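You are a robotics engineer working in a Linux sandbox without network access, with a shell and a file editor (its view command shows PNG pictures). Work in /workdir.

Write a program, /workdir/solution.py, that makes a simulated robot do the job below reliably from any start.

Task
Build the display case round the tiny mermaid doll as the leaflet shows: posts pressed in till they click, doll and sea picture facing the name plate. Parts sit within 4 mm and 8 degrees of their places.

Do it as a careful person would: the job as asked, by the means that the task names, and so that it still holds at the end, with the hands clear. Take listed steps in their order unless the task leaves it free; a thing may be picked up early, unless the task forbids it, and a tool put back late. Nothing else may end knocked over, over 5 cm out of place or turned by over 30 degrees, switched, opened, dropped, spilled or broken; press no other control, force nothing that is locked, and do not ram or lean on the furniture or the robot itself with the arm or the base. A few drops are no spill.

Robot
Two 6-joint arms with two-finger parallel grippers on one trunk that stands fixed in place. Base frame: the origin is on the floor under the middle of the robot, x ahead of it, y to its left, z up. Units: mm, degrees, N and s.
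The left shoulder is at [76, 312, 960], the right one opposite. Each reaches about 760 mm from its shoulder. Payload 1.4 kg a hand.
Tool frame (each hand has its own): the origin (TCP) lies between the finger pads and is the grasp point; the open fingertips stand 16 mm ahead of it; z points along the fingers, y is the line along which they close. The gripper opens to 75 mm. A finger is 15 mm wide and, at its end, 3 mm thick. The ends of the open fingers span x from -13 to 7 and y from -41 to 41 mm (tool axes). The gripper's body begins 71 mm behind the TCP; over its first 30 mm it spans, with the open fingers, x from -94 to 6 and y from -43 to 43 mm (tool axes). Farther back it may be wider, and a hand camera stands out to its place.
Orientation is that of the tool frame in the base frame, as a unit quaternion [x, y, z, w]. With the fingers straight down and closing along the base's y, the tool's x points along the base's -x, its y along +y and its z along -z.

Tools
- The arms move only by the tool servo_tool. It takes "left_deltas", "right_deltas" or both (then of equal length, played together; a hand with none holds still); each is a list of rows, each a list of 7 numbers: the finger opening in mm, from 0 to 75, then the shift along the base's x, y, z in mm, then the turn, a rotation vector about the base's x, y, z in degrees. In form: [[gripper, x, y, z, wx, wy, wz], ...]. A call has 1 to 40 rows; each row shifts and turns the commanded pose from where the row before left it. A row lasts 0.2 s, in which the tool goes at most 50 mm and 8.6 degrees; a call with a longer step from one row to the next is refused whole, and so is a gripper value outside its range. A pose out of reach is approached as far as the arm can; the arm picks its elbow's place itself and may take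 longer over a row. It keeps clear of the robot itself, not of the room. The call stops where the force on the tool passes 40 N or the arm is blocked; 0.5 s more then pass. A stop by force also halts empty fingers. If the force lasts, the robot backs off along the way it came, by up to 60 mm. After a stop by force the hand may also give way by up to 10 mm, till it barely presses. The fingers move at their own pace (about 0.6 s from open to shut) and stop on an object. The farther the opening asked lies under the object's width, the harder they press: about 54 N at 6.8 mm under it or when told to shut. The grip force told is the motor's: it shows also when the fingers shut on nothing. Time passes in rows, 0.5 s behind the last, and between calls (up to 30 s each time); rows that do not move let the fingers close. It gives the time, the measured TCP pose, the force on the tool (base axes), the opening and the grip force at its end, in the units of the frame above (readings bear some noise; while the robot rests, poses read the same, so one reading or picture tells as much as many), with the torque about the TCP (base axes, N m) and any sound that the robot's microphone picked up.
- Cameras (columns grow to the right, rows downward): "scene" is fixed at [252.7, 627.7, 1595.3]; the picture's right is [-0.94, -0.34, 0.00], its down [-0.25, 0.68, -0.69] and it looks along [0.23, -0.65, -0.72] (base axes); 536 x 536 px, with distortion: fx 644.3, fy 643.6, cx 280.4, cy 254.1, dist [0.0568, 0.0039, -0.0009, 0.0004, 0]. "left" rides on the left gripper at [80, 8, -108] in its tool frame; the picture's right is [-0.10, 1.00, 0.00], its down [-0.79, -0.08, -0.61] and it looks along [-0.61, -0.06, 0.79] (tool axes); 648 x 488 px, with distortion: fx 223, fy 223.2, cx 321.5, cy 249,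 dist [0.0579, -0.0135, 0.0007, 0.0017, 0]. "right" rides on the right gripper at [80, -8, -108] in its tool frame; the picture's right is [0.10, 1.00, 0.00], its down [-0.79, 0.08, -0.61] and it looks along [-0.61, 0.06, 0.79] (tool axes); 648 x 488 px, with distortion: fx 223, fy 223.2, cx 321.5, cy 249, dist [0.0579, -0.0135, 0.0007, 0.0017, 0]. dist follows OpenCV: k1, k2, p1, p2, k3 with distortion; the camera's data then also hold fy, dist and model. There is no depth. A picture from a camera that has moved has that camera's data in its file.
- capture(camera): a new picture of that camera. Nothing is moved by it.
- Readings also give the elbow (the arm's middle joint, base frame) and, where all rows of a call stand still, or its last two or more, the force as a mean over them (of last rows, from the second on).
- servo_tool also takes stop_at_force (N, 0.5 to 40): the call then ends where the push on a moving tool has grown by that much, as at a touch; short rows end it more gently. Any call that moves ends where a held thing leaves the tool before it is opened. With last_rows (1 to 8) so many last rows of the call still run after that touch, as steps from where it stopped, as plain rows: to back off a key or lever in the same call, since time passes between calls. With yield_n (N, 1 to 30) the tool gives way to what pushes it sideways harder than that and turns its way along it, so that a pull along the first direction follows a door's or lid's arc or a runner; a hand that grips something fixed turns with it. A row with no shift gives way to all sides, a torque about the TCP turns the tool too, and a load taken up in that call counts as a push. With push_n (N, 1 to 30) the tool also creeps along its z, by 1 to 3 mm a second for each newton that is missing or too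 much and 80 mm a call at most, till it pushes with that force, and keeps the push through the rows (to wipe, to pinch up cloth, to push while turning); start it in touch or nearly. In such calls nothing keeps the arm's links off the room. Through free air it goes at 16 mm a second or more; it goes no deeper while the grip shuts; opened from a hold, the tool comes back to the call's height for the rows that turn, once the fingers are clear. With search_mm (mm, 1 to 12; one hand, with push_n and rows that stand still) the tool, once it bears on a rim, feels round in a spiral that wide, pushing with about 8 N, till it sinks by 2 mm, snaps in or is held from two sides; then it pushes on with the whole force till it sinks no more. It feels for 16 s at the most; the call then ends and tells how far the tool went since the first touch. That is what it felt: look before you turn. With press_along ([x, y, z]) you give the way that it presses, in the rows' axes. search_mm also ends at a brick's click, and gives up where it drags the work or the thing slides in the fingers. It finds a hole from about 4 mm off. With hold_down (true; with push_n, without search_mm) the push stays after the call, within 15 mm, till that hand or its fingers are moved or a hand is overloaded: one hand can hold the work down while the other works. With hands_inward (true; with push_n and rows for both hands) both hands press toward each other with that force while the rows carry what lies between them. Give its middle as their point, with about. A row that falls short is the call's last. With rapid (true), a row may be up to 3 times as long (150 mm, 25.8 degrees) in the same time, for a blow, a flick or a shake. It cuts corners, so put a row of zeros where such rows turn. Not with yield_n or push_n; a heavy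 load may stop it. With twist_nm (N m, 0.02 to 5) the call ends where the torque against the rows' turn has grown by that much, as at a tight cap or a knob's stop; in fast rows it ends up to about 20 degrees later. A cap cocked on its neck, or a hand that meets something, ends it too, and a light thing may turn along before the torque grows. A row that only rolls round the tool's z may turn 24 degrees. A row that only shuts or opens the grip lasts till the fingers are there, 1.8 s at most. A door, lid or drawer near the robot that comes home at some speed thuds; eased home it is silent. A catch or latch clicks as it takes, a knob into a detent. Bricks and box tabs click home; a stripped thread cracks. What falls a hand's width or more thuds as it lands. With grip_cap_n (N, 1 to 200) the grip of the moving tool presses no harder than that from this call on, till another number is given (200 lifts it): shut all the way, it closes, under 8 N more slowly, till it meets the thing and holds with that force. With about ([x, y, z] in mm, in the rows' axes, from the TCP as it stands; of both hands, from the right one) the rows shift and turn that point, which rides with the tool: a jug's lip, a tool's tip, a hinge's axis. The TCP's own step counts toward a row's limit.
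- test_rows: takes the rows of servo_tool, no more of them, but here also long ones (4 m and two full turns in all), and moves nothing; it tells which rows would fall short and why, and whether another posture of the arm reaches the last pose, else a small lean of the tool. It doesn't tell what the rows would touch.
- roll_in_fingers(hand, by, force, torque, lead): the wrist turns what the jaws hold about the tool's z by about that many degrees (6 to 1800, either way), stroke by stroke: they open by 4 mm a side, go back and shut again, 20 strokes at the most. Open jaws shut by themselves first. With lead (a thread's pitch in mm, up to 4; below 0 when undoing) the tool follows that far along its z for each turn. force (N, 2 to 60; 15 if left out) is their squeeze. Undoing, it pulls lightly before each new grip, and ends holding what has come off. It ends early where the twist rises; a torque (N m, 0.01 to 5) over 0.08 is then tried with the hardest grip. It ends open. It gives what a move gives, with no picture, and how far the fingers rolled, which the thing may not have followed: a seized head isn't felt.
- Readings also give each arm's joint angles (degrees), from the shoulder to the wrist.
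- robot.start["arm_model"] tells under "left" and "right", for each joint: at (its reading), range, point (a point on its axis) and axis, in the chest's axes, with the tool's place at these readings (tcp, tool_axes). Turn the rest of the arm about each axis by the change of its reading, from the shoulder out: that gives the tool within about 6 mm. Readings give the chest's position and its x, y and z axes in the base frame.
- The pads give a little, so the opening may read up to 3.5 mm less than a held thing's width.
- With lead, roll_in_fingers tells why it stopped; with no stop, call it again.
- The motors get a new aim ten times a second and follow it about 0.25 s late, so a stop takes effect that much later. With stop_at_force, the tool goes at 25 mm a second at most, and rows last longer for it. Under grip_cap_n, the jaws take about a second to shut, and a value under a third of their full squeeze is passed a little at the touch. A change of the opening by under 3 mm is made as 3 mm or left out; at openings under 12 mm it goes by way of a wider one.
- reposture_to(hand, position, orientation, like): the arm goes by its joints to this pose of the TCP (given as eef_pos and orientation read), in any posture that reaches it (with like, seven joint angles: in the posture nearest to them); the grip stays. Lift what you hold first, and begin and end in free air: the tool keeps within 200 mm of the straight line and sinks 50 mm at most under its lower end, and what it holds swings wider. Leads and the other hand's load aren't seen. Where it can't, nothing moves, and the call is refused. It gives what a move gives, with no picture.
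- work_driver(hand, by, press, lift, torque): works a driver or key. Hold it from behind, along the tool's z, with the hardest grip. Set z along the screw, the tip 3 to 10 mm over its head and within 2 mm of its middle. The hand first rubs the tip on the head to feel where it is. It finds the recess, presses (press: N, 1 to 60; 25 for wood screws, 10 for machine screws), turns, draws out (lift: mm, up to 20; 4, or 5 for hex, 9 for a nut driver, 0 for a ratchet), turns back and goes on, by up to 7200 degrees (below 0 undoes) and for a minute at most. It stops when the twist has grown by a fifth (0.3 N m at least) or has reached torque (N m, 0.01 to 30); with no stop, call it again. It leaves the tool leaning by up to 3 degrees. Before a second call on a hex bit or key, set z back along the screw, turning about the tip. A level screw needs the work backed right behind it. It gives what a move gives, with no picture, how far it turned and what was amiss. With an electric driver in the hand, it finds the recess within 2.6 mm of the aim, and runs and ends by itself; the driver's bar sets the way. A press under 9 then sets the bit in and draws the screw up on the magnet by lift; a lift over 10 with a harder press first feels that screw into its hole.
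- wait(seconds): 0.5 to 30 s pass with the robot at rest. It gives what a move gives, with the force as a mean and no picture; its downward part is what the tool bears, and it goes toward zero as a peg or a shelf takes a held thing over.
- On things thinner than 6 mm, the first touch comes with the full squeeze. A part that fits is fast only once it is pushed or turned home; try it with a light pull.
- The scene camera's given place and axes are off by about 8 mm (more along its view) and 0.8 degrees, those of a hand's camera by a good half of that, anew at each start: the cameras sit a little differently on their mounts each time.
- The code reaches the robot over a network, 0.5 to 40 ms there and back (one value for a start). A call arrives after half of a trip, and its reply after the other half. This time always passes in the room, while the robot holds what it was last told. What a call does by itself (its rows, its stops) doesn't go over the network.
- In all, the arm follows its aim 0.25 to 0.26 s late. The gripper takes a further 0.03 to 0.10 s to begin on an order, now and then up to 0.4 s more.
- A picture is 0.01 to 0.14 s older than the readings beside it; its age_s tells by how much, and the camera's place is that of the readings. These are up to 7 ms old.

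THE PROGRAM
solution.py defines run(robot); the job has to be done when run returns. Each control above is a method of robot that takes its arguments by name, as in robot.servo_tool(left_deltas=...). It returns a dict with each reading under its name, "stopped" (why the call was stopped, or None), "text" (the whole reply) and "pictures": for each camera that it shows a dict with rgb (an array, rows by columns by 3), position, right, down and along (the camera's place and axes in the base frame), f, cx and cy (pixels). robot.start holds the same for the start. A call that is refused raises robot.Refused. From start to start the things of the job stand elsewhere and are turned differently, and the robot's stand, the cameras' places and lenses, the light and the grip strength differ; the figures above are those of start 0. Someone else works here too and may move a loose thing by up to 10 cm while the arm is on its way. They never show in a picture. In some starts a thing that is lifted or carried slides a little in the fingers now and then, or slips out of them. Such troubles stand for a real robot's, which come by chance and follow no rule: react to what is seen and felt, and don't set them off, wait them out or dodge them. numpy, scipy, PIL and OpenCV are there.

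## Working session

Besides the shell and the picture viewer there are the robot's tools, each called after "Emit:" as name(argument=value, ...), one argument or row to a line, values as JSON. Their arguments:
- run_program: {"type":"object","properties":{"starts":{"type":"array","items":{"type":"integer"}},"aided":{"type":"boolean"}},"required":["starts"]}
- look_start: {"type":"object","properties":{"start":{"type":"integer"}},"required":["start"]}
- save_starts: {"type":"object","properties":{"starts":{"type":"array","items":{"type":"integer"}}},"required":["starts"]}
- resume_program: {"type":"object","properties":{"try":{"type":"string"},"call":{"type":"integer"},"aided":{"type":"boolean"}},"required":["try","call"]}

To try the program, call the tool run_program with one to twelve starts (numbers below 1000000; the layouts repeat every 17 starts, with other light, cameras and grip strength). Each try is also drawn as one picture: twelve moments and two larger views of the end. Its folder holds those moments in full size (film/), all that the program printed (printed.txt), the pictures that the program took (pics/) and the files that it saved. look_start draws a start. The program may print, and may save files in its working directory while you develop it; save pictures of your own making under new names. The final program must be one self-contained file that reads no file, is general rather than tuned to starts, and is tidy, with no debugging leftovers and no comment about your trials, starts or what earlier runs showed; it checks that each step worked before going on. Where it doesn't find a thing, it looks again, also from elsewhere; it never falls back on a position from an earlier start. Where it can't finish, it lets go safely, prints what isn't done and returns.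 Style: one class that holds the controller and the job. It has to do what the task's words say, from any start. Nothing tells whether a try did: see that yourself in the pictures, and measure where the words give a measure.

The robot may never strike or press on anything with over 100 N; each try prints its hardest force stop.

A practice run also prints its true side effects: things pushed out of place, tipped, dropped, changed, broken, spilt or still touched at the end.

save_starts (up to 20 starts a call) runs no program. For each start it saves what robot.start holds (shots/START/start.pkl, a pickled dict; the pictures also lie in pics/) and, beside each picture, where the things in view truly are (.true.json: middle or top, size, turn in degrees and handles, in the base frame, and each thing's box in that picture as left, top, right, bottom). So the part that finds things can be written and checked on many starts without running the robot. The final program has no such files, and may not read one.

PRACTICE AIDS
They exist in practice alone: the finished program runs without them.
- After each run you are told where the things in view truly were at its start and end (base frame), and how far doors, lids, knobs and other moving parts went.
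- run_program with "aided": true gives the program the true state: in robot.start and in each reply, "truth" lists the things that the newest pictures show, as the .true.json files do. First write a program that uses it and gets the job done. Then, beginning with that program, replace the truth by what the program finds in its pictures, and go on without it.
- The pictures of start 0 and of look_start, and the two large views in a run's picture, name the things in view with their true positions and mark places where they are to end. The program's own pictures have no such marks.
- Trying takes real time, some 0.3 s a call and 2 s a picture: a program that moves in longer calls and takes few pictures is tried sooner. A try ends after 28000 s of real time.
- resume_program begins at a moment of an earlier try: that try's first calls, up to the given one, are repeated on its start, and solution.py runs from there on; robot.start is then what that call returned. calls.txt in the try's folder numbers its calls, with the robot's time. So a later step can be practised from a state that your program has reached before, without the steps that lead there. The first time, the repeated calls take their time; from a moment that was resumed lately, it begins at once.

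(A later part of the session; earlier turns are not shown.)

```bash
cd /workdir && cat src/c_move.py
```

```text
    # ------------------------------------------------------------ moving

    def command(self, arm, aims):
        """Moves one arm's commanded pose through the aims, a row for each. Gives why it ended early, or None."""
        poses = [arm.aim] + aims
        rows = [[float(arm.opening), *map(float, gap(a, b))] for a, b in zip(poses, aims)]
        self.reading = self.robot.servo_tool(**{arm.name + "_deltas": rows})
        self.clicked |= bool(re.search("heard.*(snap|click)", self.reading["text"]))
        for each in self.arms:
            before = each.joints
            self.read_arm(each)
            each.trail = np.clip(each.trail + before - each.joints, -BACKLASH, BACKLASH)
            kept = np.exp(-np.abs(each.joints - before) / 0.3 - 0.1 * (each is arm))
            slot = each.slot[PLAY]
            each.errors[PLAY] *= kept
            self.cov[slot] *= kept[:, None]
            self.cov[:, slot] *= kept
            self.cov[slot, slot] += (1 - kept ** 2) * PLAY_SPREAD ** 2
        arm.aim = arm.told if self.reading["stopped"] else aims[-1]
        short = re.search(r"\(row (\d+):.*short by ([\d.]+) mm and ([\d.]+) degrees", self.reading["text"])
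        if short and not self.reading["stopped"]:
            back = gap(poses[int(short[1])], poses[int(short[1]) - 1])
            share = (float(short[2]) + float(short[3])) / (norm(back[:3]) + norm(back[3:]) + 1e-6)
            arm.aim = stepped(poses[int(short[1])], back * min(share, 1))
        return self.reading["stopped"] or short and short[0]

    def play(self, arm, readings, rest=1):
        """Leads the motors' aim through joint readings and then rests for some rows. Gives why it ended early, or None."""
        aims = [arm.aim]
        for joints in readings:
            last = aims[-1]
            step = gap(last, chain(arm.side, np.clip(joints, JOINT_LOW + 1, JOINT_HIGH - 1))[0])
            count = int(max(norm(step[:3]) / 48, norm(step[3:]) / 8.4)) + 1
            aims += [stepped(last, step * k / count) for k in range(1, count + 1)]
        aims = aims[1:] + aims[-1:] * rest
        return next(filter(None, (self.command(arm, aims[k:k + 40]) for k in range(0, len(aims), 40))), None)

    def reach(self, arm, pose):
        """The true joint angles that put the tool at a pose."""
        return solve(arm.side, shift(z=-arm.errors[RISE]) @ pose)

    def readings_at(self, arm, posture):
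        return posture - arm.trail - arm.errors[OFFSET] - bending(arm.side, posture) @ arm.errors[SAG]

    def droop(self, arm, joints):
        """How far the joints hang from the motors' aim, by their own weight and that of what the hand holds."""
        if not arm.held:
            return DROOP
        return DROOP + yielding(jacobian(arm.side, joints, arm.held.pose), -HANDLING[arm.held.kind].weight * UP)

    def lead(self, arm):
        """How far the motors aim ahead of the joints."""
        return solve(arm.side, arm.aim) - arm.joints + self.droop(arm, arm.joints)

    def follow(self, arm, postures, rest=2):
        """Goes through postures, aiming ahead of each by the friction of the joints that move."""
        lead, aims, last = np.clip(self.lead(arm), -FRICTION, FRICTION), [], arm.joints
        for posture in postures:
            joints = self.readings_at(arm, posture)
            share = np.clip(np.abs(joints - last) / 0.3, 0, 1)
            lead = lead + share * (0.9 * FRICTION * np.sign(joints - last) - lead)
            aims.append(joints + lead - self.droop(arm, joints))
            last = joints
        return self.play(arm, aims, rest)

    def line(self, arm, start, end, pace):
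        """Postures along a straight line of poses, so many mm apart at most, the start left out."""
        step = gap(start, end)
        count = int(max(norm(step[:3]), 4 * norm(step[3:])) / pace) + 1
        return np.array([self.reach(arm, stepped(start, step * k / count)) for k in range(1, count + 1)])

    def glide(self, arm, pose, pace=15.0):
        return self.follow(arm, self.line(arm, self.where(arm), pose, pace))

    def settle(self, arm, pose, point=(0, 0, 0), within=(1, 1, 1), tries=8):
        """Nudges the joints through their friction till a point of the tool frame is where the pose has it.

        Gives how far it is off in the end, as a multiple of what is allowed.
        """
        within = np.r_[within, 0.8, 0.8, 0.8]
        spot = shift(*point)
        for _ in range(tries):
            miss = gap(self.where(arm) @ spot, pose @ spot) / within
            if np.abs(miss).max() < 1:
                break
            ways = jacobian(arm.side, arm.joints, spot) / within[:, None]
            step = np.linalg.solve(ways.T @ ways + 0.6 * np.eye(6), ways.T @ miss)
            lead, way = self.lead(arm), np.sign(step) * (np.abs(step) > 0.06)
            lead = np.where(way == 0, lead, way * np.maximum(way * lead, 0.65 * FRICTION))
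            step += way * BACKLASH + np.abs(way) * arm.trail
            self.play(arm, [arm.joints + 0.85 * step + lead - self.droop(arm, arm.joints)])
        return np.abs(gap(self.where(arm) @ spot, pose @ spot) / within).max()

    def press(self, arm, pose, force, way=-UP, rows=2):
        """Pushes at a pose with a force along a way. Each motor aims ahead by its share of the load, so the soft wrist keeps its line."""
        posture = self.reach(arm, pose)
        ways = jacobian(arm.side, posture)
        moving = np.clip(np.linalg.solve(ways, np.r_[way, 0, 0, 0]) / 0.05, -1, 1)
        lead = yielding(ways, force * way) + 0.6 * FRICTION * moving * (force > 0)
        return self.play(arm, np.linspace(solve(arm.side, arm.aim), self.readings_at(arm, posture) + lead - DROOP, rows + 1)[1:])

    def set_fingers(self, arm, opening):
        arm.opening = opening
        self.play(arm, [])
```

```bash
cd /workdir && cat src/d_plan.py src/e_find.py
```

```text
    # ------------------------------------------------------------ keeping clear

    def body(self, arm, postures, opening, load=None):
        """Middles and radii of balls that fill an arm in each posture, with a load (its shape and pose in the tool)."""
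        poses, places = chain(arm.side, np.array(postures))
        balls = hand_balls(opening)
        if load:
            balls = np.r_[balls, np.c_[carry(load[1], load[0].balls[:, :3]), load[0].balls[:, 3]]]
        links = np.concatenate([np.linspace(a, b, 5) for a, b in zip(places[:2], places[1:])]).transpose(1, 0, 2)
        return (np.concatenate([links, carry_by_each(poses, balls[:, :3])], 1) + arm.errors[RISE] * UP,
                np.r_[[46] * links.shape[1], balls[:, 3]])

    def load(self, arm):
        return arm.held and (arm.held.shape, arm.held.pose)

    def surroundings(self, arm, skip=(), with_arm=True):
        """What an arm has to keep clear of: the things that stand about but those to skip, the leaflet and the robot."""
        things = [thing for thing in self.known() if not self.root(thing).is_arm]
        boxes = [(inv(self.where(thing)), *box) for thing in things if thing.name not in skip for box in thing.shape.boxes]
        boxes += [(np.eye(4), *box) for box in TRUNK]
        spots = np.array([self.where(thing)[:3, 3] for thing in things]).reshape(-1, 3)
        if self.plinth.front_known:
            back = inv(self.where(self.plinth))
            foot = max(carry(back, spots)[:, 1].max(initial=0) + 100, 290)
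            boxes.append((back, np.array([-500, foot, 0]), np.array([500, foot + 300, 280])))
        other = self.other(arm)
        return Record(boxes=boxes, spots=spots[:, :2], floor=TABLE + 140 * any(thing.missing for thing in self.kit.values()),
                      arms=[self.body(other, [self.posture(other)], other.width, self.load(other))] * with_arm)

    def clearance(self, arm, postures, around, opening=None, load=None):
        """For each posture, the least distance to the surroundings. Away from the kit, unknown things may stand."""
        middles, radii = self.body(arm, postures, max(arm.width, arm.opening) if opening is None else opening, load)
        away = np.min(norm(middles[:, 9:, None, :2] - around.spots), -1, initial=1000)
        least = (middles[:, 9:, 2] - radii[9:] - np.maximum(TABLE + np.clip(away - 150, 0, 110), around.floor)).min(1)
        for back, low, high in around.boxes:
            least = np.minimum(least, (box_distance(carry(back, middles[:, 7:]), low, high) - radii[7:]).min(1))
        for others, other_radii in around.arms:
            others, other_radii = others[:, other_radii > 3].reshape(-1, 3), np.tile(other_radii[other_radii > 3], len(others))
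            apart = cdist(middles.reshape(-1, 3), others) - other_radii
            least = np.minimum(least, (apart.min(1).reshape(len(middles), -1) - radii).min(1) - 45)
        return least

    def route(self, arm, end):
        """Postures that lead clear of everything to the given one, or None. Two random trees grow till they meet."""
        around, load, start = self.surroundings(arm), self.load(arm), self.posture(arm)
        ends = np.array([start, end])
        at_ends = self.clearance(arm, ends, around, load=load)

        def upright(postures):
            return (chain(arm.side, postures)[0] @ load[1])[:, 2, 2].min() if load else 1

        def free(a, b, margin):
            postures = between(a, b, 14)
            need = np.minimum(margin, (at_ends - 2 + 0.1 * norm((postures[:, None] - ends) * LEVER)).min(1))
            return upright(postures) > min(0.85, upright(ends) - 0.1) and (self.clearance(arm, postures, around, load=load) > need).all()

        low = np.maximum(ends.min(0) - 35, JOINT_LOW + [6, 6, 12, 6, 6, 6] + arm.errors[OFFSET])
        high = np.minimum(ends.max(0) + 35, JOINT_HIGH - 6 + arm.errors[OFFSET])
        trees, corners = ([[start]], [[end]]), None
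        for turn in range(1500):
            margin = 22 - turn / 120
            own, others = trees[turn % 2], trees[1 - turn % 2]
            nearest = lambda tree, posture: min(tree, key=lambda branch: norm((branch[-1] - posture) * LEVER))
            branch = own[0]
            if turn:
                wish = self.random.uniform(low, high)
                branch = nearest(own, wish)
                step = between(branch[-1], wish, self.random.uniform(50, 200))[0]
                if not free(branch[-1], step, margin):
                    continue
                branch = branch + [step]
                own.append(branch)
            rest = nearest(others, branch[-1])
            if free(branch[-1], rest[-1], margin):
                corners = (branch + rest[::-1])[::1 - 2 * (turn % 2)]
                break
        if corners is None:
            return None
        path = np.vstack([start] + [between(a, b, 7) for a, b in zip(corners, corners[1:])])
        for _ in range(40 * (len(corners) > 2)):
            i, j = sorted(self.random.integers(-4, len(path) + 4, 2).clip(0, len(path) - 1))
            if j > i + 3 and free(path[i], path[j], margin):
                path = np.vstack([path[:i + 1], between(path[i], path[j], 7), path[j + 1:]])
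        time = np.cumsum(1 / np.clip(self.clearance(arm, path, around, load=load) / 7, 2, 6))
        return path[np.searchsorted(time, np.linspace(0, time[-1], int(time[-1]) + 2)[1:] - 1e-9)]

    def travel(self, arm, pose):
        """Takes the tool to a pose by a clear way, slowly where it is tight. Tells whether it got there."""
        other = self.other(arm)
        for mover, goal in ((arm, pose), (other, other.home), (arm, pose)):
            if mover is arm or not mover.held:
                path = self.route(mover, self.reach(mover, goal))
                if path is not None and not self.follow(mover, path) and mover is arm:
                    return True
                if arm.held and not self.holds(arm):
                    break
        return False

    def room(self, arm, poses):
        """Degrees left to the joints' limits, at the worst of the poses (each may be an array of alternatives)."""
        return joint_room(self.reach(arm, np.array(poses)) - arm.errors[OFFSET]).min(0)

    def viewpoint(self, arm, points, poses, avoid, facing=None, own=None, rises=(20, 35, 50, 65), afresh=False):
        """How good the best look at points in the room is, and the tool's pose for it (None if there is none).

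        It keeps clear of the bodies to avoid; facing is a level direction along which the look is best.
        """
        middle, options = points.mean(0), []
        for bearing, rise, distance, aside in grid(np.arange(0, 360, 15), rises, (190, 240, 300, 400), (-25, 0, 25)):
            pose = hand_pose((0, 0, 0), bearing + aside, 72 - rise)
            sight = carry(spin(z=bearing) @ spin(y=rise), (1, 0, 0))
            pose[:3, 3] = middle - distance * sight - (pose @ arm.mount)[:3, 3]
            worth = (1 if facing is None else 0.15 + abs(sight @ facing)) / (distance + abs(aside))
            options.append((worth * (self.random.uniform(0.6, 1) if afresh else 1), pose))
        if not afresh:
            sight = middle - self.camera(arm)[:3, 3]
            worth = (1 if facing is None else 0.15 + abs(sight @ facing) / norm(sight)) / max(norm(sight), 190)
            options.append((1.3 * worth, self.where(arm)))
        around, best = self.surroundings(arm, with_arm=False), (0, None)
        around.arms = avoid
        for worth, pose in sorted(options, key=lambda option: -option[0]):
            if worth < best[0]:
                break
            if self.room(arm, [pose]) > 8 and self.clearance(arm, [self.reach(arm, pose)], around, 75)[0] > 22:
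                seen = np.mean([self.unhidden(arm.view, pose @ self.lens(arm), points, poses, own, clear) for clear in (True, False)])
                best = max(best, (worth * (0.02 + 0.98 * seen ** 2), pose), key=lambda option: option[0])
        return best

    def choose(self, things, base, place, sliding=False):
        """The best way to take one of the things to a place in the base's axes: thing, arm, grip and goal; or None."""
        options = []
        for thing, arm in product(things, self.arms):
            how, start = HANDLING["rack" if sliding else thing.kind], self.where(thing)
            rises = how.depths + 24
            at_start = self.room(arm, [start @ how.grips, raised(start @ how.grips, rises)])
            for goal in (place @ spin(z=turn) for turn in how.turns):
                ends = self.where(base) @ goal @ how.grips
                at_goal = self.room(arm, [ends, raised(ends, np.maximum(rises, how.entry + 10))])
                options += [Record(thing=thing, arm=arm, grip=how.grips[k], rise=rises[k], base=base, goal=goal, how=how, entry=how.entry,
                                   rooms=(at_start[k], at_goal[k]), worth=how.likings[k] - 40 / at_start[k] - 60 / at_goal[k] - 3 * thing.misses)
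                            for k in np.flatnonzero(np.minimum(at_start, at_goal) > 1.5)]
        best, arounds = None, {}
        for plan in sorted(options, key=lambda plan: -plan.worth):
            if best and plan.worth < best.worth:
                break
            arm, thing = plan.arm, plan.thing
            ends = np.array([self.where(thing), self.goal(plan)]) @ plan.grip
            if thing.name not in arounds:
                skipped = [thing.parent] + self.contents(thing.parent) if sliding else [thing]
                arounds[thing.name] = self.surroundings(arm, [t.name for t in skipped], with_arm=False), self.surroundings(arm, with_arm=False)
            around, all_round = arounds[thing.name]
            postures = self.reach(arm, np.concatenate([raised(ends, z) for z in (0, 15, plan.rise / 2, plan.rise)]))
            plan.clear = self.clearance(arm, postures[:2], around, plan.how.widths[0]).min()
            if plan.clear > 2:
                plan.clear = min(plan.clear, self.clearance(arm, postures, around, plan.how.opening).min())
            if sliding and plan.clear > 2:
                plan.clear = min(plan.clear, self.clearance(arm, postures[::2], all_round, plan.how.opening).min() + 4,
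                                 self.clearance(arm, self.line(arm, *ends, 15), around, plan.how.opening).min())
            plan.worth -= 60 / np.clip(plan.clear, 1, 15) - 4
            if plan.clear > 2 and (not best or plan.worth > best.worth):
                best = plan
        return best

    # ------------------------------------------------------------ finding things

    def search(self, album, thing, near=None, radius=0.0):
        """The likeliest pose of a thing on the table, anywhere or near a pose, and its best colour score in any one picture."""
        family = [(part, part.pose) for part in self.contents(thing)] + [(thing, np.eye(4))]
        groups = [probes(group.colour, carry(pose, group.points), group.normals @ pose[:3, :3].T)
                  for member, pose in family for group in PROBES[member.kind]]
        edges = np.vstack([edges_in(pose, member.shape.edges[::2 if member is thing else 5]) for member, pose in family])
        views = [(pic, inv(self.camera(self.taker(pic)))) for pic in album]
        for pic, view in views:
            pic.claimed[:] = 0
            for other in self.known():
                for low, high in other.shape.boxes * (other.kind in ("plinth", "lid", "post") and self.root(other) is not thing):
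                    blot(pic.claimed, pic, carry(view @ self.where(other), grid(*zip(low - 2, high + 2))))

        def colours(poses):
            return np.array([colour_score(pic, view @ poses, groups) for pic, view in views])

        def outlines(poses):
            return (colours(poses) ** 2 * [edge_score(pic, view @ poses, edges) for pic, view in views]).sum(0)

        about = shift(*groups[0].points[0])
        if near is None:
            spots = grid(np.arange(120, 820, 4), span(760, 4), (TABLE + about[2, 3],))
        else:
            spots = grid(span(radius + norm(about[:2, 3]), 3), span(radius + norm(about[:2, 3]), 3), (about[2, 3],)) + near[:3, 3]
        chance = sum(in_view(pic, carry(view, spots)) * likeness(pic, groups[0].colour, carry(view, spots)) for pic, view in views)
        chance = (chance / (chance.max() + 1e-9)) ** 4 + 1e-9
        count = int(np.clip(200 * chance.sum(), 2000, 15000))
        poses = hinge(2, self.random.uniform(0, 360, count))
        poses[:, :3, 3] = spots[self.random.choice(len(spots), count, p=chance / chance.sum())]
        poses = hunt(lambda poses: (colours(poses) ** 2).sum(0), poses @ inv(about), about, (5, 5, 0, 0, 0, 12), self.random, (1, 0.6, 0.4))
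        if not thing.shape.lumps:
            poses = hunt(outlines, poses, about, (3, 3, 0, 0, 0, 5), self.random)
        turns = {"plinth": (0, 90, 180, 270), "lid": (0, 90, 180, 270)}.get(thing.kind, (0,))
        if thing.kind == "plinth" and self.contents(thing):
            turns = (0,)
        best = min((poses[0] @ spin(z=turn) for turn in turns), key=lambda pose: abs(heading(inv(thing.pose) @ pose)))
        return best, colours(best[None]).max()

    def stand(self, thing, pose, spread=1.0):
        """Notes that a thing stands on the table, about at a pose."""
        self.put(thing, None, pose, np.multiply((4, 4, 0, 0, 0, 12 if thing.shape.lumps else 3), spread), like=self.plinth)

    def belief(self):
        return self.cov.copy(), [(arm, arm.errors) for arm in self.arms], [(t, t.pose, t.missing) for t in self.kit.values()]

    def return_to(self, belief):
        self.cov = belief[0]
        for arm, errors in belief[1]:
            arm.errors = errors
        for thing, pose, missing in belief[2]:
            thing.pose, thing.missing = pose, missing

    def try_out(self, thing, pose, pics):
        """Takes a thing to stand at a pose, if its edges bear that out in the pictures."""
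        before = self.belief()
        self.stand(thing, pose)
        for member in [thing] + self.contents(thing):
            member.tally[:] = 0
        for pic in pics:
            self.track(pic, [thing] + self.contents(thing))
        if self.match(thing) > 0.55:
            return True
        self.return_to(before)
        return False

    def sight_plinth(self, pic):
        """The plinth's pose in the camera's axes, found without trust in the arm's readings; None if it doesn't show well."""
        plinth, before, camera = self.plinth, self.belief(), self.camera(pic.arm)
        pose, score = self.search([pic], plinth)
        self.stand(plinth, pose)
        line_of_sight = frame(np.linalg.svd(carry(inv(pose), camera[None, :3, 3]))[2].T)
        seen = None
        for shrink in (1, 0.3):
            doubt, targets = self.doubt(plinth, shrink * np.array([20, 3, 3, 4, 4, 4]), line_of_sight), self.targets(pic, [plinth] + self.contents(plinth))
            if score > 0.35 and sum(len(target.edges) for target in targets) > 150:
                fit = max((self.fit(pic, targets, doubt) for _ in range(4)), key=lambda fit: fit.share)
                plinth.pose = plinth.pose @ twist(fit.change[plinth.slot])
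                seen = inv(camera) @ plinth.pose if fit.share > 0.76 else None
        if seen is None:
            self.return_to(before)
            return None
        self.find_front(pic, plinth)
        plinth.pose = shift(*pose[:3, 3]) @ spin(z=heading(plinth.pose))
        return seen

    def calibrate_arms(self):
        """Learns how the arms differ from their readings by looking at the plinth from several places. Gives the pictures."""
        plinth, album, sightings = self.plinth, [], []
        for pic in self.outlooks():
            album.append(pic)
            seen = self.sight_plinth(pic)
            if seen is not None:
                sightings.append((pic, seen))
            fewest = min(sum(pic.arm is arm for pic, _ in sightings) for arm in self.arms)
            if fewest >= 2 and len(sightings) >= 5:
                break
        if not fewest:
            raise RuntimeError("I can't make out the plinth")
        self.put(plinth, None, plinth.pose, (100, 100, 0, 0, 0, 30))
        prior, total = self.cov, np.zeros(len(self.cov))
        noise = np.diag(np.tile(np.square([1.2, 1.2, 1.2, 0.35, 0.35, 0.25]), len(sightings)))
        for _ in range(5):
            ways = np.vstack([adjoint(inv(plinth.pose)) @ (self.ways(plinth) - self.camera_ways(self.taker(pic))) for pic, _ in sightings])
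            poses = [inv(plinth.pose) @ self.camera(self.taker(pic)) @ seen for pic, seen in sightings]
            misses = np.concatenate([untwist(pose @ spin(z=wrap(heading(pose), 90) - heading(pose))) for pose in poses])
            gain = prior @ ways.T @ np.linalg.inv(ways @ prior @ ways.T + noise)
            change = gain @ (misses + ways @ total) - total
            self.accept(change, prior - gain @ ways @ prior)
            total += change
        return album

    def taker(self, pic):
        """The arm as it stood when it took a picture."""
        return Record(**{**vars(pic.arm), "joints": pic.joints, "loads": pic.loads})

    def outlooks(self):
        """Takes the free hands to one outlook after another, once round, and gives their pictures."""
        for _, (side, place, azimuth, lean) in zip(OUTLOOKS, self.next_outlooks):
            arm = self.arms[side > 0]
            if not arm.held and self.travel(arm, hand_pose(place + self.random.uniform(-15, 15, 3), azimuth, lean)):
                yield self.snap(arm)

    def study(self, pic):
        """Learns from a picture, also which way things face."""
        for thing in self.kit.values():
            thing.tally[:] = 0
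        self.track(pic)
        for thing in self.known():
            if self.match(thing) > 0.55:
                self.find_front(pic, thing)
        return pic

    def find_front(self, pic, thing):
        """Tells, if the picture shows it, which side of the plinth has the name plate or which of the backdrop the picture."""
        if not thing.front_known:
            turns, groups = FRONTS[thing.kind]
            scores = colour_score(pic, inv(self.camera(pic.arm)) @ self.where(thing) @ hinge(2, np.array(turns)), groups)
            if scores.max() > 0.6 and np.sort(scores)[-2] < 0.52:
                self.put(thing, thing.parent, thing.pose @ spin(z=turns[scores.argmax()]), np.zeros(6), like=thing)
                thing.front_known = True

    def close_look(self, thing):
        """Takes a free hand to where it sees a thing well. Gives that arm, or None."""
        low, high = np.min([box[0] for box in thing.shape.boxes], 0), np.max([box[1] for box in thing.shape.boxes], 0)
        points = carry(self.where(thing), grid(*zip(low, high + 60 * UP * bool(self.contents(thing)))))
        options = []
        for arm in self.arms:
            if arm.calibrated and not arm.held:
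                poses = {**self.poses(arm.view), **{t.name: shift() for t in [thing] + self.contents(thing)}}
                avoid = self.surroundings(arm).arms
                options.append((*self.viewpoint(arm, points, poses, avoid, rises=(25, 35, 50), afresh=True), arm))
        _, pose, arm = max(options, key=lambda option: option[0], default=(0, None, None))
        return arm if pose is not None and self.travel(arm, pose) else None

    def find(self, thing, album):
        """Seeks a missing thing in the album's pictures, and makes sure of it from close by."""
        pose, score = self.search(album, thing)
        if score > 0.42:
            self.stand(thing, pose)
            arm = self.close_look(thing)
            thing.missing = True
            if arm:
                album.append(self.glance(arm))
                pose, score = self.search(album[-1:] if thing.shape.lumps else album, thing, pose, 35)
                if score > 0.48 and self.try_out(thing, pose, album[-1:]):
                    self.find_fronts(album[-1])

    def survey(self):
        """Looks from one place after another till it knows where all of the kit is and which way it faces."""
        album = [self.snap(arm) for arm in self.arms if arm.calibrated]
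        for count, (side, place, azimuth, lean) in enumerate(OUTLOOKS):
            arm = self.arms[side > 0]
            if not arm.held and self.travel(arm, hand_pose(place + self.random.normal(0, 15, 3) * (count >= len(OUTLOOKS)), azimuth, lean)):
                album.append(self.glance(arm))
            usable = [pic for pic in album if pic.arm.calibrated][-7:]
            for thing in self.kit.values():
                if thing.missing and len(usable) >= 4:
                    self.find(thing, usable)
            if all(thing.front_known and not thing.missing for thing in self.kit.values()):
                return
        raise RuntimeError("I can't make out the " + ", ".join(t.name for t in self.kit.values() if t.missing or not t.front_known))

    def look(self, *arms):
        """Looks with the given hands' cameras, or with both. Gives the pictures."""
        for arm in self.arms:
            if arm.held:
                self.loosen(arm.held, (0.4, 0.1, 0.4, 0.15, 0.4, 0.15), inv(arm.held.pose))
        pics = [self.snap(arm) for arm in arms or self.arms]
        for thing in self.kit.values():
            thing.tally[:] = 0
        for pic in sorted(pics, key=lambda pic: not pic.arm.held):
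            self.track(pic)
        return pics

    def all_in_place(self, needed):
        """Looks whether the things stand where they were, and finds those that don't. Tells whether the needed one did."""
        pics, needed = self.look(), self.root(needed)
        was = self.where(needed)
        for thing in self.known():
            of_use = thing.kind not in ("rack", "block") or self.contents(thing)
            if thing.parent is None and of_use and self.match(thing, thing is not needed) < 0.5:
                pose, score = self.search(pics, thing, thing.pose, 125)
                if not (score > 0.5 and self.try_out(thing, pose, pics)) and thing is needed:
                    thing.missing = True
        if needed.missing:
            self.survey()
            return False
        return np.abs(gap(was, self.where(needed))).max() < 8
```

```bash
cd /workdir && cat src/f_job.py src/dev_base.py
```

```text
    # ------------------------------------------------------------ handling one part

    def holds(self, arm):
        least, most = HANDLING[arm.held.kind].widths
        return least < arm.width < most

    def jostle(self, thing, by=1.5):
        """Allows for a touch having pushed a thing, or what it stands in, along the table."""
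        if thing:
            self.loosen(self.root(thing), (by, by, 0, 0, 0, by * 0.6))

    def goal(self, plan, height=0.0):
        """The pose of the part so high over its place."""
        return self.where(plan.base) @ plan.goal @ shift(z=height)

    def over(self, plan, height):
        """The pose of the tool that has the held part so high over its place."""
        return self.goal(plan, height) @ inv(plan.thing.pose)

    def astray(self, plan):
        """Shift and turn of the part from its place."""
        return untwist(inv(self.goal(plan)) @ self.where(plan.thing))

    def highest(self, arm, pose, least, most):
        """The greatest height over a pose, within bounds, that the arm reaches with ease."""
        return next((z for z in np.arange(most, least, -10) if self.room(arm, [shift(z=z) @ pose]) > 9), least)

    def post_watcher(self, plan, afresh=False):
        """Takes the other hand out of the way, to where it sees the part go into its place."""
        arm, thing, watcher = plan.arm, plan.thing, self.other(plan.arm)
        start, hover = self.where(thing), self.goal(plan, plan.entry + 4)
        stops = [shift(z=z) @ end @ plan.grip for end in (start, self.goal(plan)) for z in (0, 70, 140)]
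        postures = [self.reach(arm, stop) for stop in stops if self.room(arm, [stop]) > 0] + [self.posture(arm)]
        avoid = [self.body(arm, postures, plan.how.opening, (thing.shape, inv(plan.grip)))]
        poses = {**self.poses(watcher.view), thing.name: hover, "other hand": hover @ plan.grip}
        low, high = thing.shape.boxes[0]
        points = carry(hover, grid(*zip(low[:2], high[:2]), (-1,)))
        facing = hover[:3, 1] if thing.kind in ("pane", "backdrop") else (hover @ plan.grip)[:3, 1]
        watcher.opening = 75
        pose = self.viewpoint(watcher, points, poses, avoid, facing, thing, afresh=afresh)[1]
        if pose is None or norm(gap(pose, self.where(watcher))) > 1:
            self.travel(watcher, watcher.home if pose is None else pose)

    def draw_up(self, plan):
        """Opens the fingers and raises the hand clear of the part."""
        arm = plan.arm
        self.set_fingers(arm, plan.how.opening)
        self.glide(arm, shift(z=self.highest(arm, self.where(arm), plan.rise, plan.rise + 20)) @ self.where(arm), 10)

    def pick(self, plan):
        """Grips the part where it stands. Tells whether it is between the fingers; if not, the hand is clear of it."""
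        arm, thing = plan.arm, plan.thing
        over = lambda height: shift(z=height) @ self.where(thing) @ plan.grip
        rise = self.highest(arm, over(0), plan.rise, plan.rise + 20)
        arm.opening = plan.how.opening
        if not (self.travel(arm, over(rise)) and self.all_in_place(thing) and self.match(self.root(thing), 1, arm) > 0.5):
            return False
        self.settle(arm, over(rise), within=(2.5, 2.5, 6), tries=4)
        if not self.glide(arm, over(0), 10):
            self.look(arm)
            if self.match(self.root(thing), 1) > 0.4 and self.settle(arm, over(0), within=(1.3, 1.3, 2), tries=5) < 3:
                self.set_fingers(arm, 0)
                self.jostle(thing, 1)
                self.cov = self.cov + self.mishap(thing) / 8
                self.look()
                if plan.how.widths[0] < arm.width < plan.how.widths[1]:
                    return True
        self.draw_up(plan)
        self.jostle(thing, 3)
        thing.misses += 1
        return False

    def lift(self, plan):
        """Draws the gripped part straight up. Tells whether it came along."""
        arm, thing = plan.arm, plan.thing
        plan.origin = Record(**{**vars(plan), "base": thing.parent, "goal": thing.pose, "entry": 15})
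        pose, clear = inv(self.where(arm)) @ self.where(thing), TABLE + CASE_TOP + 25 - self.where(thing)[2, 3]
        if thing.kind not in KIT:  # flat sides lie flat on the pads
            pose = inv(plan.grip @ twist(untwist(inv(pose @ plan.grip)) * (1, 0, 1, 0, 1, 0)))
        square = 0.4 if thing.kind in ("pane", "backdrop") else 0.8
        arm.held = self.put(thing, arm, pose, (1.2, 0.35, 1.2, square, 1.2, square), inv(pose))
        start = self.where(arm)
        top = shift(z=self.highest(arm, start, plan.rise, max(clear, plan.rise + 20))) @ start
        self.follow(arm, np.r_[self.line(arm, start, shift(z=24) @ start, 6), self.line(arm, shift(z=24) @ start, top, 18)])
        self.jostle(plan.origin.base)
        self.look()
        return self.holds(arm)

    def hover(self, plan, height, tries=6):
        """Nudges the held part's foot to a height over its place, or over a spot a little aside."""
        self.settle(plan.arm, shift(*plan.aside) @ self.over(plan, height), plan.thing.pose[:3, 3], (0.5, 0.5, 1.5), tries)

    def align(self, plan):
        """Brings the held part's foot just over its place by sight, and lets it creep in."""
        for height in (5, 2.5, 2.5, 2.5):
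            self.hover(plan, plan.entry + height)
            self.look()
            miss = gap(shift(*plan.aside) @ self.goal(plan), self.where(plan.thing))
            if height < 5 and norm(miss[:2]) < 1.2 and norm(miss[3:]) < 1.5:
                break
        self.hover(plan, plan.entry + 1, 4)
        self.hover(plan, plan.entry - 2, 4)

    def lower(self, plan, height, pace=4.0):
        """Lowers the held part toward a height over its place. Gives the height that it got to."""
        self.glide(plan.arm, self.over(plan, height), pace)
        self.jostle(plan.base, 0.7)
        self.look()
        return self.astray(plan)[2]

    def seat_post(self, plan):
        """Presses the tenon into its hole, ever harder while it sinks, till it clicks."""
        arm, line = plan.arm, shift(*plan.aside) @ self.over(plan, 0)
        self.clicked = False
        for force in (3, 6, 9, 12, 15, 18, 21, 24):
            height = self.astray(plan)[2]
            if self.clicked or (force > 9 and height > TENON - 5) or norm(gap(line, self.where(arm))[:2]) > 6:
                break
            if self.press(arm, shift(z=max(height - 1, 0)) @ line, force):
                break
        self.press(arm, self.where(arm), 0)
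        self.jostle(plan.base, 0.7)
        return self.clicked

    def seat_pane(self, plan):
        """Slides the pane down its grooves."""
        return all(self.lower(plan, height, 4 if height > 100 else 6) < height + 5 for height in (plan.entry - 10, 80, 50, 20, -2))

    def set_down(self, plan):
        """Lowers the part till it rests in its place."""
        return self.lower(plan, -2, 3) < 1.8

    def place(self, plan, seat, tries):
        """Takes the held part over its place and seats it, in several tries. Tells whether it sits."""
        arm = plan.arm
        for attempt in range(tries):
            if attempt % 3 == 2:
                self.post_watcher(plan, afresh=True)
            if norm(self.astray(plan)[:2]) > 12:
                self.travel(arm, self.over(plan, self.highest(arm, self.over(plan, 0), plan.entry + 10, plan.entry + 30)))
            if not self.holds(arm):
                break
            if not self.all_in_place(plan.base or self.plinth) or norm(self.astray(plan)[:2]) > 12:
                continue
            plan.aside = self.random.uniform(-1, 1, 2) * np.clip(0.15 * (attempt - 2), 0, 1)
            self.glide(arm, self.over(plan, plan.entry + 6), 7)
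            self.align(plan)
            if self.holds(arm) and seat(plan):
                return True
            self.glide(arm, shift(z=plan.entry + 10 - self.astray(plan)[2]) @ self.where(arm), 6)
        return False

    def release(self, plan):
        """Lets go of the part where it is."""
        arm, thing = plan.arm, plan.thing
        arm.held = None
        self.press(arm, self.where(arm), 0)
        self.put(thing, plan.base, plan.goal, (1, 1, 1.5, 1, 1, 3 if thing.shape.lumps else 1.5))
        self.jostle(plan.base)
        self.draw_up(plan)

    def seen_in_place(self, plan):
        """Whether the part shows in its place, from where the cameras are or else from elsewhere."""
        for attempt in range(3):
            if attempt:
                self.close_look(plan.thing)
                self.loosen(plan.thing, (1, 1, 1.5, 1, 1, 2))
            self.look()
            miss = self.astray(plan)
            if self.match(plan.thing) > 0.4 and (np.abs([norm(miss[:2]), miss[2], norm(miss[3:5]), miss[5]]) < plan.how.slack).all():
                return True
        return False

    def bring(self, plan):
        """Takes a part from where it is to its place. Tells whether it is there."""
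        seat = {"post": self.seat_post, "pane": self.seat_pane, "backdrop": self.seat_pane}.get(plan.thing.kind, self.set_down)
        self.post_watcher(plan)
        if not self.pick(plan):
            return False
        if self.lift(plan) and self.place(plan, seat, 20):
            self.release(plan)
            return self.seen_in_place(plan)
        if not self.holds(plan.arm):
            raise RuntimeError(f"the {plan.thing.kind} slipped out of the fingers")
        self.place(plan.origin, self.set_down, 8)
        self.release(plan.origin)
        return False

    # ------------------------------------------------------------ the rack, where its far end is out of reach

    def slide_rack(self, pose):
        """Slides the rack to a pose by its first pane. Tells whether it got there."""
        rack = self.kit["rack"]
        handle = self.contents(rack)[0]
        plan = self.choose([handle], None, pose @ handle.pose, sliding=True)
        if not plan:
            return False
        arm = plan.arm
        self.post_watcher(plan)
        if not self.pick(plan):
            return False
        gripped, start, force = raised(self.where(arm), 2), rack.pose, 2.0
        for _ in range(24):
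            before, rest = self.where(arm), gap(rack.pose, pose)
            size = max(norm(rest[:3]), 4 * abs(rest[5]))
            if size < 7:
                break
            aim = stepped(rack.pose, rest * min(1, 18 / size)) @ inv(rack.pose) @ before
            step = (gap(before, aim) * LEVEL)[:3]
            if self.press(arm, stepped(gripped, gap(gripped, aim) * LEVEL), force, step / norm(step), 5):
                break
            moved = gap(before, self.where(arm)) * LEVEL
            force = np.clip(force + (step - moved[:3]) @ step / norm(step) / 12, 0, 12)
            self.stand(rack, stepped(before, moved) @ inv(before) @ rack.pose)
            self.look()
        self.press(arm, self.where(arm), 0)
        self.draw_up(plan)
        self.jostle(rack)
        self.cov = self.cov + self.mishap(handle)
        self.look()
        self.rack_home = inv(rack.pose) @ start @ self.rack_home
        return close(rack.pose, pose)

    def rack_places(self, start, farthest):
        """Poses to which the rack can be drawn from a start toward the table's edge, as it stands or turned a little."""
        rack, plinth = self.kit["rack"], self.where(self.plinth)
        others = np.vstack([carry(self.where(t), t.shape.balls[:, :3]) for t in self.known() if self.root(t) is not rack])
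        room = lambda pose: box_distance(carry(inv(pose), others), *rack.shape.boxes[0]).min()
        outermost = lambda pose: np.abs(carry(inv(plinth) @ pose, rack.shape.edges[:, :3])[:, 0]).max()
        yield start
        for distance, turn in grid(np.arange(15, farthest + 1, 15), (0, 1)):
            turn *= np.clip(6 - heading(inv(plinth) @ start), -distance / 4, distance / 4)
            poses = [shift(*-distance * (plinth @ spin(z=bearing))[:3, 1]) @ start @ spin(z=turn) for bearing in (0, 6, -12, 12, -24)]
            yield from [pose for pose in poses if room(pose) > min(room(start) - 1, 16) and carry(inv(plinth), pose[:3, 3])[1] > -55
                        and outermost(pose) < max(outermost(start) + 2, 225)][:1]

    def arrange_rack(self, things, place):
        """Draws the rack nearer if that brings the things within easy reach, and puts it back before its last pane goes.

        Tells whether it then stands well.
        """
        rack = self.kit["rack"]
        present, options = rack.pose, []
        start, farthest = (present @ self.rack_home, 30) if len(self.contents(rack)) == 1 else (present, 150)
        for pose in list(self.rack_places(start, farthest)):
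            rack.pose = pose
            plan = self.choose(things, self.plinth, place)
            if plan:
                options.append((plan.worth - 3 * (pose is not start) - norm(gap(start, pose)) / 25, pose))
                if plan.worth > -8:
                    break
        rack.pose = present
        pose = max(options, key=lambda option: option[0], default=(0, present))[1]
        return close(present, pose) or self.slide_rack(pose)

    # ------------------------------------------------------------ the job

    def do_step(self, name, kind, place):
        """Brings a part of the kind to its place on the plinth. The rack's first pane, its handle, is kept till last."""
        for attempt in range(8):
            things = [thing for thing in self.kit.values() if thing.kind == kind and not thing.built]
            things = [thing for thing in things if thing.parent is self.plinth] or things[kind == "pane" and len(things) > 1:]
            if things[0].parent is self.kit["rack"] and not self.arrange_rack(things, place) and attempt < 4:
                continue
            plan = self.choose(things, self.plinth, place)
            if not plan:
                raise RuntimeError(f"I find no way to bring the {name} to its place")
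            if self.bring(plan):
                self.put(plan.thing, self.plinth, plan.goal, plan.how.play).built = True
                return
        raise RuntimeError(f"the {name} won't go into its place")

    def run(self):
        steps = list(STEPS)
        try:
            for arm in self.arms:
                self.calibrate_camera(self.snap(arm))
            self.survey()
            while steps:
                self.do_step(*steps[0])
                steps.pop(0)
            print("The display case is built.")
        except (RuntimeError, self.robot.Refused) as trouble:
            print(f"Stopped: {trouble}. Not done: {', '.join(name for name, _, _ in steps)}.")
        for arm in self.arms:
            arm.opening = 75
            self.travel(arm, arm.home)

import zlib, pickle, os, sys, time, traceback
np.set_printoptions(precision=2, suppress=True, linewidth=200)
LOG = open('log.txt', 'w')
JLOG = open('joints.txt', 'w')
def say(*a): print(*a, file=LOG, flush=True)
class Spy:
    def __init__(s, robot): s.r = robot; s.start = robot.start; s.truth = robot.start.get('truth')
    def __getattr__(s, n): return getattr(s.r, n)
    def capture(s, **k):
        r = s.r.capture(**k); s.truth = r.get('truth'); return r
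TN = {'plinth': 'case plinth', 'lid': 'case lid', 'doll': 'tiny mermaid doll', 'block': 'post block', 'rack': 'slotted block', 'post': 'grooved post', 'pane': 'clear pane', 'backdrop': 'sea backdrop'}
MID = {'plinth': 11, 'lid': 19.5, 'doll': 48.5, 'block': 9, 'rack': 10, 'post': 63, 'pane': 56.5, 'backdrop': 56.5}
class Dev(CaseBuilder):
    shots = 0; base = 0; seen = None
    def __init__(s, robot): super().__init__(Spy(robot))
    def state(s): return {k: v for k, v in s.__dict__.items() if k not in ('robot', 'reading')}
    def snap(s, arm):
        pic = super().snap(arm); s.shots += 1; pic.n = s.shots; pic.call = s.robot._n + s.base; pic.truth = s.robot.truth
        st = s.state(); sh = [(t, t.shape) for t in s.kit.values()]
        for t, _ in sh: t.shape = None
        open(f'shot{pic.n:03d}.pkl', 'wb').write(zlib.compress(pickle.dumps((st, {k: v for k, v in pic.__dict__.items() if k not in ('soft', 'maps', 'claimed', 'rgb')} | {'png': cv2.imencode('.png', pic.rgb)[1]})), 1))
        for t, x in sh: t.shape = x
        s.seen = s.seen or {}
        for t in pic.truth or []:
            if t['name'] in [TN[k] for k in KIT] + ['sea backdrop']:
                o = s.seen.get(t['name'])
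                if o and norm(np.subtract(o['centre'], t['centre'])) > 6 and not any(a.held and TN[a.held.kind] == t["name"] or a.opening == 0 and not a.held for a in s.arms): say('TRUE MOVE', t['name'], o['centre'], o['yaw'], '->', t['centre'], t['yaw'], t['tilt'])
                s.seen[t['name']] = t
        return pic
    def errors(s, pics):
        out = []; T = [t for p in pics for t in p.truth or []]
        if not T or s.plinth.missing or 'case plinth' not in s.seen: return ''
        tp = s.seen['case plinth']; TP = shift(*tp['centre'][:2], TABLE) @ spin(z=tp['yaw'])
        B = min((s.where(s.plinth) @ spin(z=k) for k in (0, 90, 180, 270)), key=lambda P: abs(heading(inv(TP) @ P))); fix = TP @ inv(B)
        for t in s.known():
            c = [u for u in T if u['name'] == TN[t.kind]]
            if not c or (t.kind in ('post', 'pane') and not t.tally.any()): continue
            P = fix @ s.where(t); m = carry(P, (0, 0, MID[t.kind])); u = min(c, key=lambda u: norm(m - u['centre'])); d = m - u['centre']
            dy = wrap(heading(P) - u['yaw'], {'doll': 360, 'backdrop': 360, 'rack': 180, 'block': 180, 'pane': 180}.get(t.kind, 90))
            if norm(d) > (4 if t.parent and t.parent.is_arm else 6) or (abs(dy) > 5 and u['tilt'] < 20): out.append(f"{t.name}{d.round()}y{dy:.0f}t{u['tilt']}")
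        return ' OFF ' + ' '.join(out) if out else ''
    def track(s, pic, things=None):
        s.loose = []; super().track(pic, things); i = int(pic.arm.side > 0)
        print('P', i, pic.n, *pic.arm.errors[PLAY].round(3), *np.sqrt(np.diag(s.cov)[pic.arm.slot[PLAY]]).round(3), file=JLOG, flush=True)
        say('  track', f"{pic.arm.name[0]}{pic.n}", ' '.join(f"{t.name.replace(' ', '')}:{100 * t.tally[i, 1] / t.tally[i, 0]:.0f}" for t in things or s.kit.values() if t.tally[i, 0]), *s.loose, s.errors([pic]))
    def fit_or_doubt(s, pic, targets, doubt):
        r = super().fit_or_doubt(pic, targets, doubt)
        if r.prior is not s.cov: s.loose.append('LOOSE:' + (targets[0].thing.name + str(r.change[targets[0].thing.slot].round().astype(int)) if len(targets) == 1 else 'all'))
        return r
    def command(s, arm, rows):
        r = super().command(arm, rows)
        print('J', arm.name[0], *np.r_[s.arms[0].joints, s.arms[1].joints].round(2), file=JLOG, flush=True)
        extra = [l for l in s.reading['text'].split('\n') if not l.startswith(('left_', 'right_', 'time', 'chest', 'left joints', 'right joints', 'stops so far', 'truth'))]
        say(f"   #{s.robot._n + s.base} t={s.reading['time']} {arm.name[0]} n={len(rows)} p={s.where(arm)[:3,3].round(1)} lag={gap(arm.told, arm.aim).round(1)} F={arm.force} w={arm.width}")
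        if extra or r: say('TEXT', *extra, r or '')
        return r
    def do_step(s, name, *a):
        s.checkpoint(name.replace(' ', '_')); say('=====', name, s.reading['time']); super().do_step(name, *a)
    def checkpoint(s, name):
        pickle.dump(s.state(), open(f'ck_{name}.pkl', 'wb')); say('CHECKPOINT', name, 'call', s.robot._n + s.base)
def resume(robot, path, call, cls=None):
    b = (cls or Dev).__new__(cls or Dev); b.__dict__.update(pickle.load(open('/workdir/runs/' + path, 'rb'))); b.robot = Spy(robot); b.reading = robot.start; b.base = call - 1
    for t in b.kit.values(): t.shape = SHAPES[t.kind]
    for a in b.arms:
        j = a.joints; b.read_arm(a); assert np.abs(j - a.joints).max() < 1, 'wrong resume point'
    return b
def gripinfo(g):
    z = g[:3, 2]; az = np.degrees(np.arctan2(-g[0, 1], g[1, 1]))
    return f"az{az:.0f} ln{np.degrees(np.arctan2(z[0]*np.cos(np.radians(az))+z[1]*np.sin(np.radians(az)),-z[2])):.0f} x{g[0,3]:.0f} z{g[2,3]:.0f}"
def fmt(x):
    if isinstance(x, Record):
        if hasattr(x, 'grip'): return f"[{x.thing.name} {x.arm.name} {gripinfo(x.grip)} rooms {np.round(x.rooms)} clear {x.clear:.0f} worth {x.worth:.1f}]"
        return getattr(x, 'name', None) or f"pic{getattr(x, 'n', '')}"
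    if isinstance(x, np.ndarray): return f'{x[:3, 3].round(1)}y{heading(x):.0f}' if x.shape == (4, 4) else str(x) if x.size < 8 else f'<{x.shape}>'
    if isinstance(x, (float, np.floating)): return f'{x:.2f}'
    if isinstance(x, (list, tuple)): return '(' + ','.join(map(fmt, x)) + ')' if len(x) < 9 else '<list>'
    if isinstance(x, dict): return '<dict>'
    return getattr(x, '__name__', None) or str(x)
def traced(name):
    f = getattr(CaseBuilder, name)
    def g(s, *a, **k):
        plan = a[0] if a and isinstance(a[0], Record) and hasattr(a[0], 'grip') else None
        t0 = time.process_time(); r = f(s, *a, **k)
        say(f'{name}({",".join(map(fmt, a[bool(plan):]))}) -> {fmt(r)} cpu{time.process_time() - t0:.0f}', 'astray ' + str(s.astray(plan).round(1)) if plan else '')
        return r
    setattr(Dev, name, g)
for n in 'choose route viewpoint pick lift align lower seat_post seat_pane set_down place seen_in_place arrange_rack bring slide_rack search try_out close_look all_in_place find_in_hand'.split():
    if hasattr(CaseBuilder, n): traced(n)
def verdict(b):
    T = b.robot.capture(camera='scene').get('truth')
    if not T: return
    for a in b.arms: T = T + [t for t in b.robot.capture(camera=a.name).get('truth') if not any(u['centre'] == t['centre'] for u in T)]
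    tp = [t for t in T if t['name'] == 'case plinth'][0]; TP = shift(*tp['centre'][:2], TABLE) @ spin(z=tp['yaw']); out = []; ok = True
    for name, kind, place in STEPS:
        G = TP @ place; m = carry(G, (0, 0, MID[kind])); c = [u for u in T if u['name'] == TN[kind]]
        if not c: out.append(name + ' unseen'); continue
        u = min(c, key=lambda u: norm(m - u['centre'])); d = carry(inv(G), u['centre']) - (0, 0, MID[kind]); dy = wrap(u['yaw'] - heading(G), {'doll': 360, 'backdrop': 360, 'pane': 180}.get(kind, 90))
        bad = norm(d) > 3.5 or abs(dy) > 7 or u['tilt'] > 5; ok &= not bad
        if bad or norm(d) > 1.8 or abs(dy) > 2.5 or u['tilt'] > 1: out.append(f"{name}{d.round(1)}y{dy:.0f}t{u['tilt']}")
    say('VERDICT', 'PASS' if ok else 'FAIL', *out); print('VERDICT', 'PASS' if ok else 'FAIL', *out)
def run(robot):
    b = Dev(robot)
    try: b.run()
    except Exception: say('CRASH', traceback.format_exc()); raise
    say('END', b.reading['time'], sum(t.built for t in b.kit.values())); verdict(b)
```

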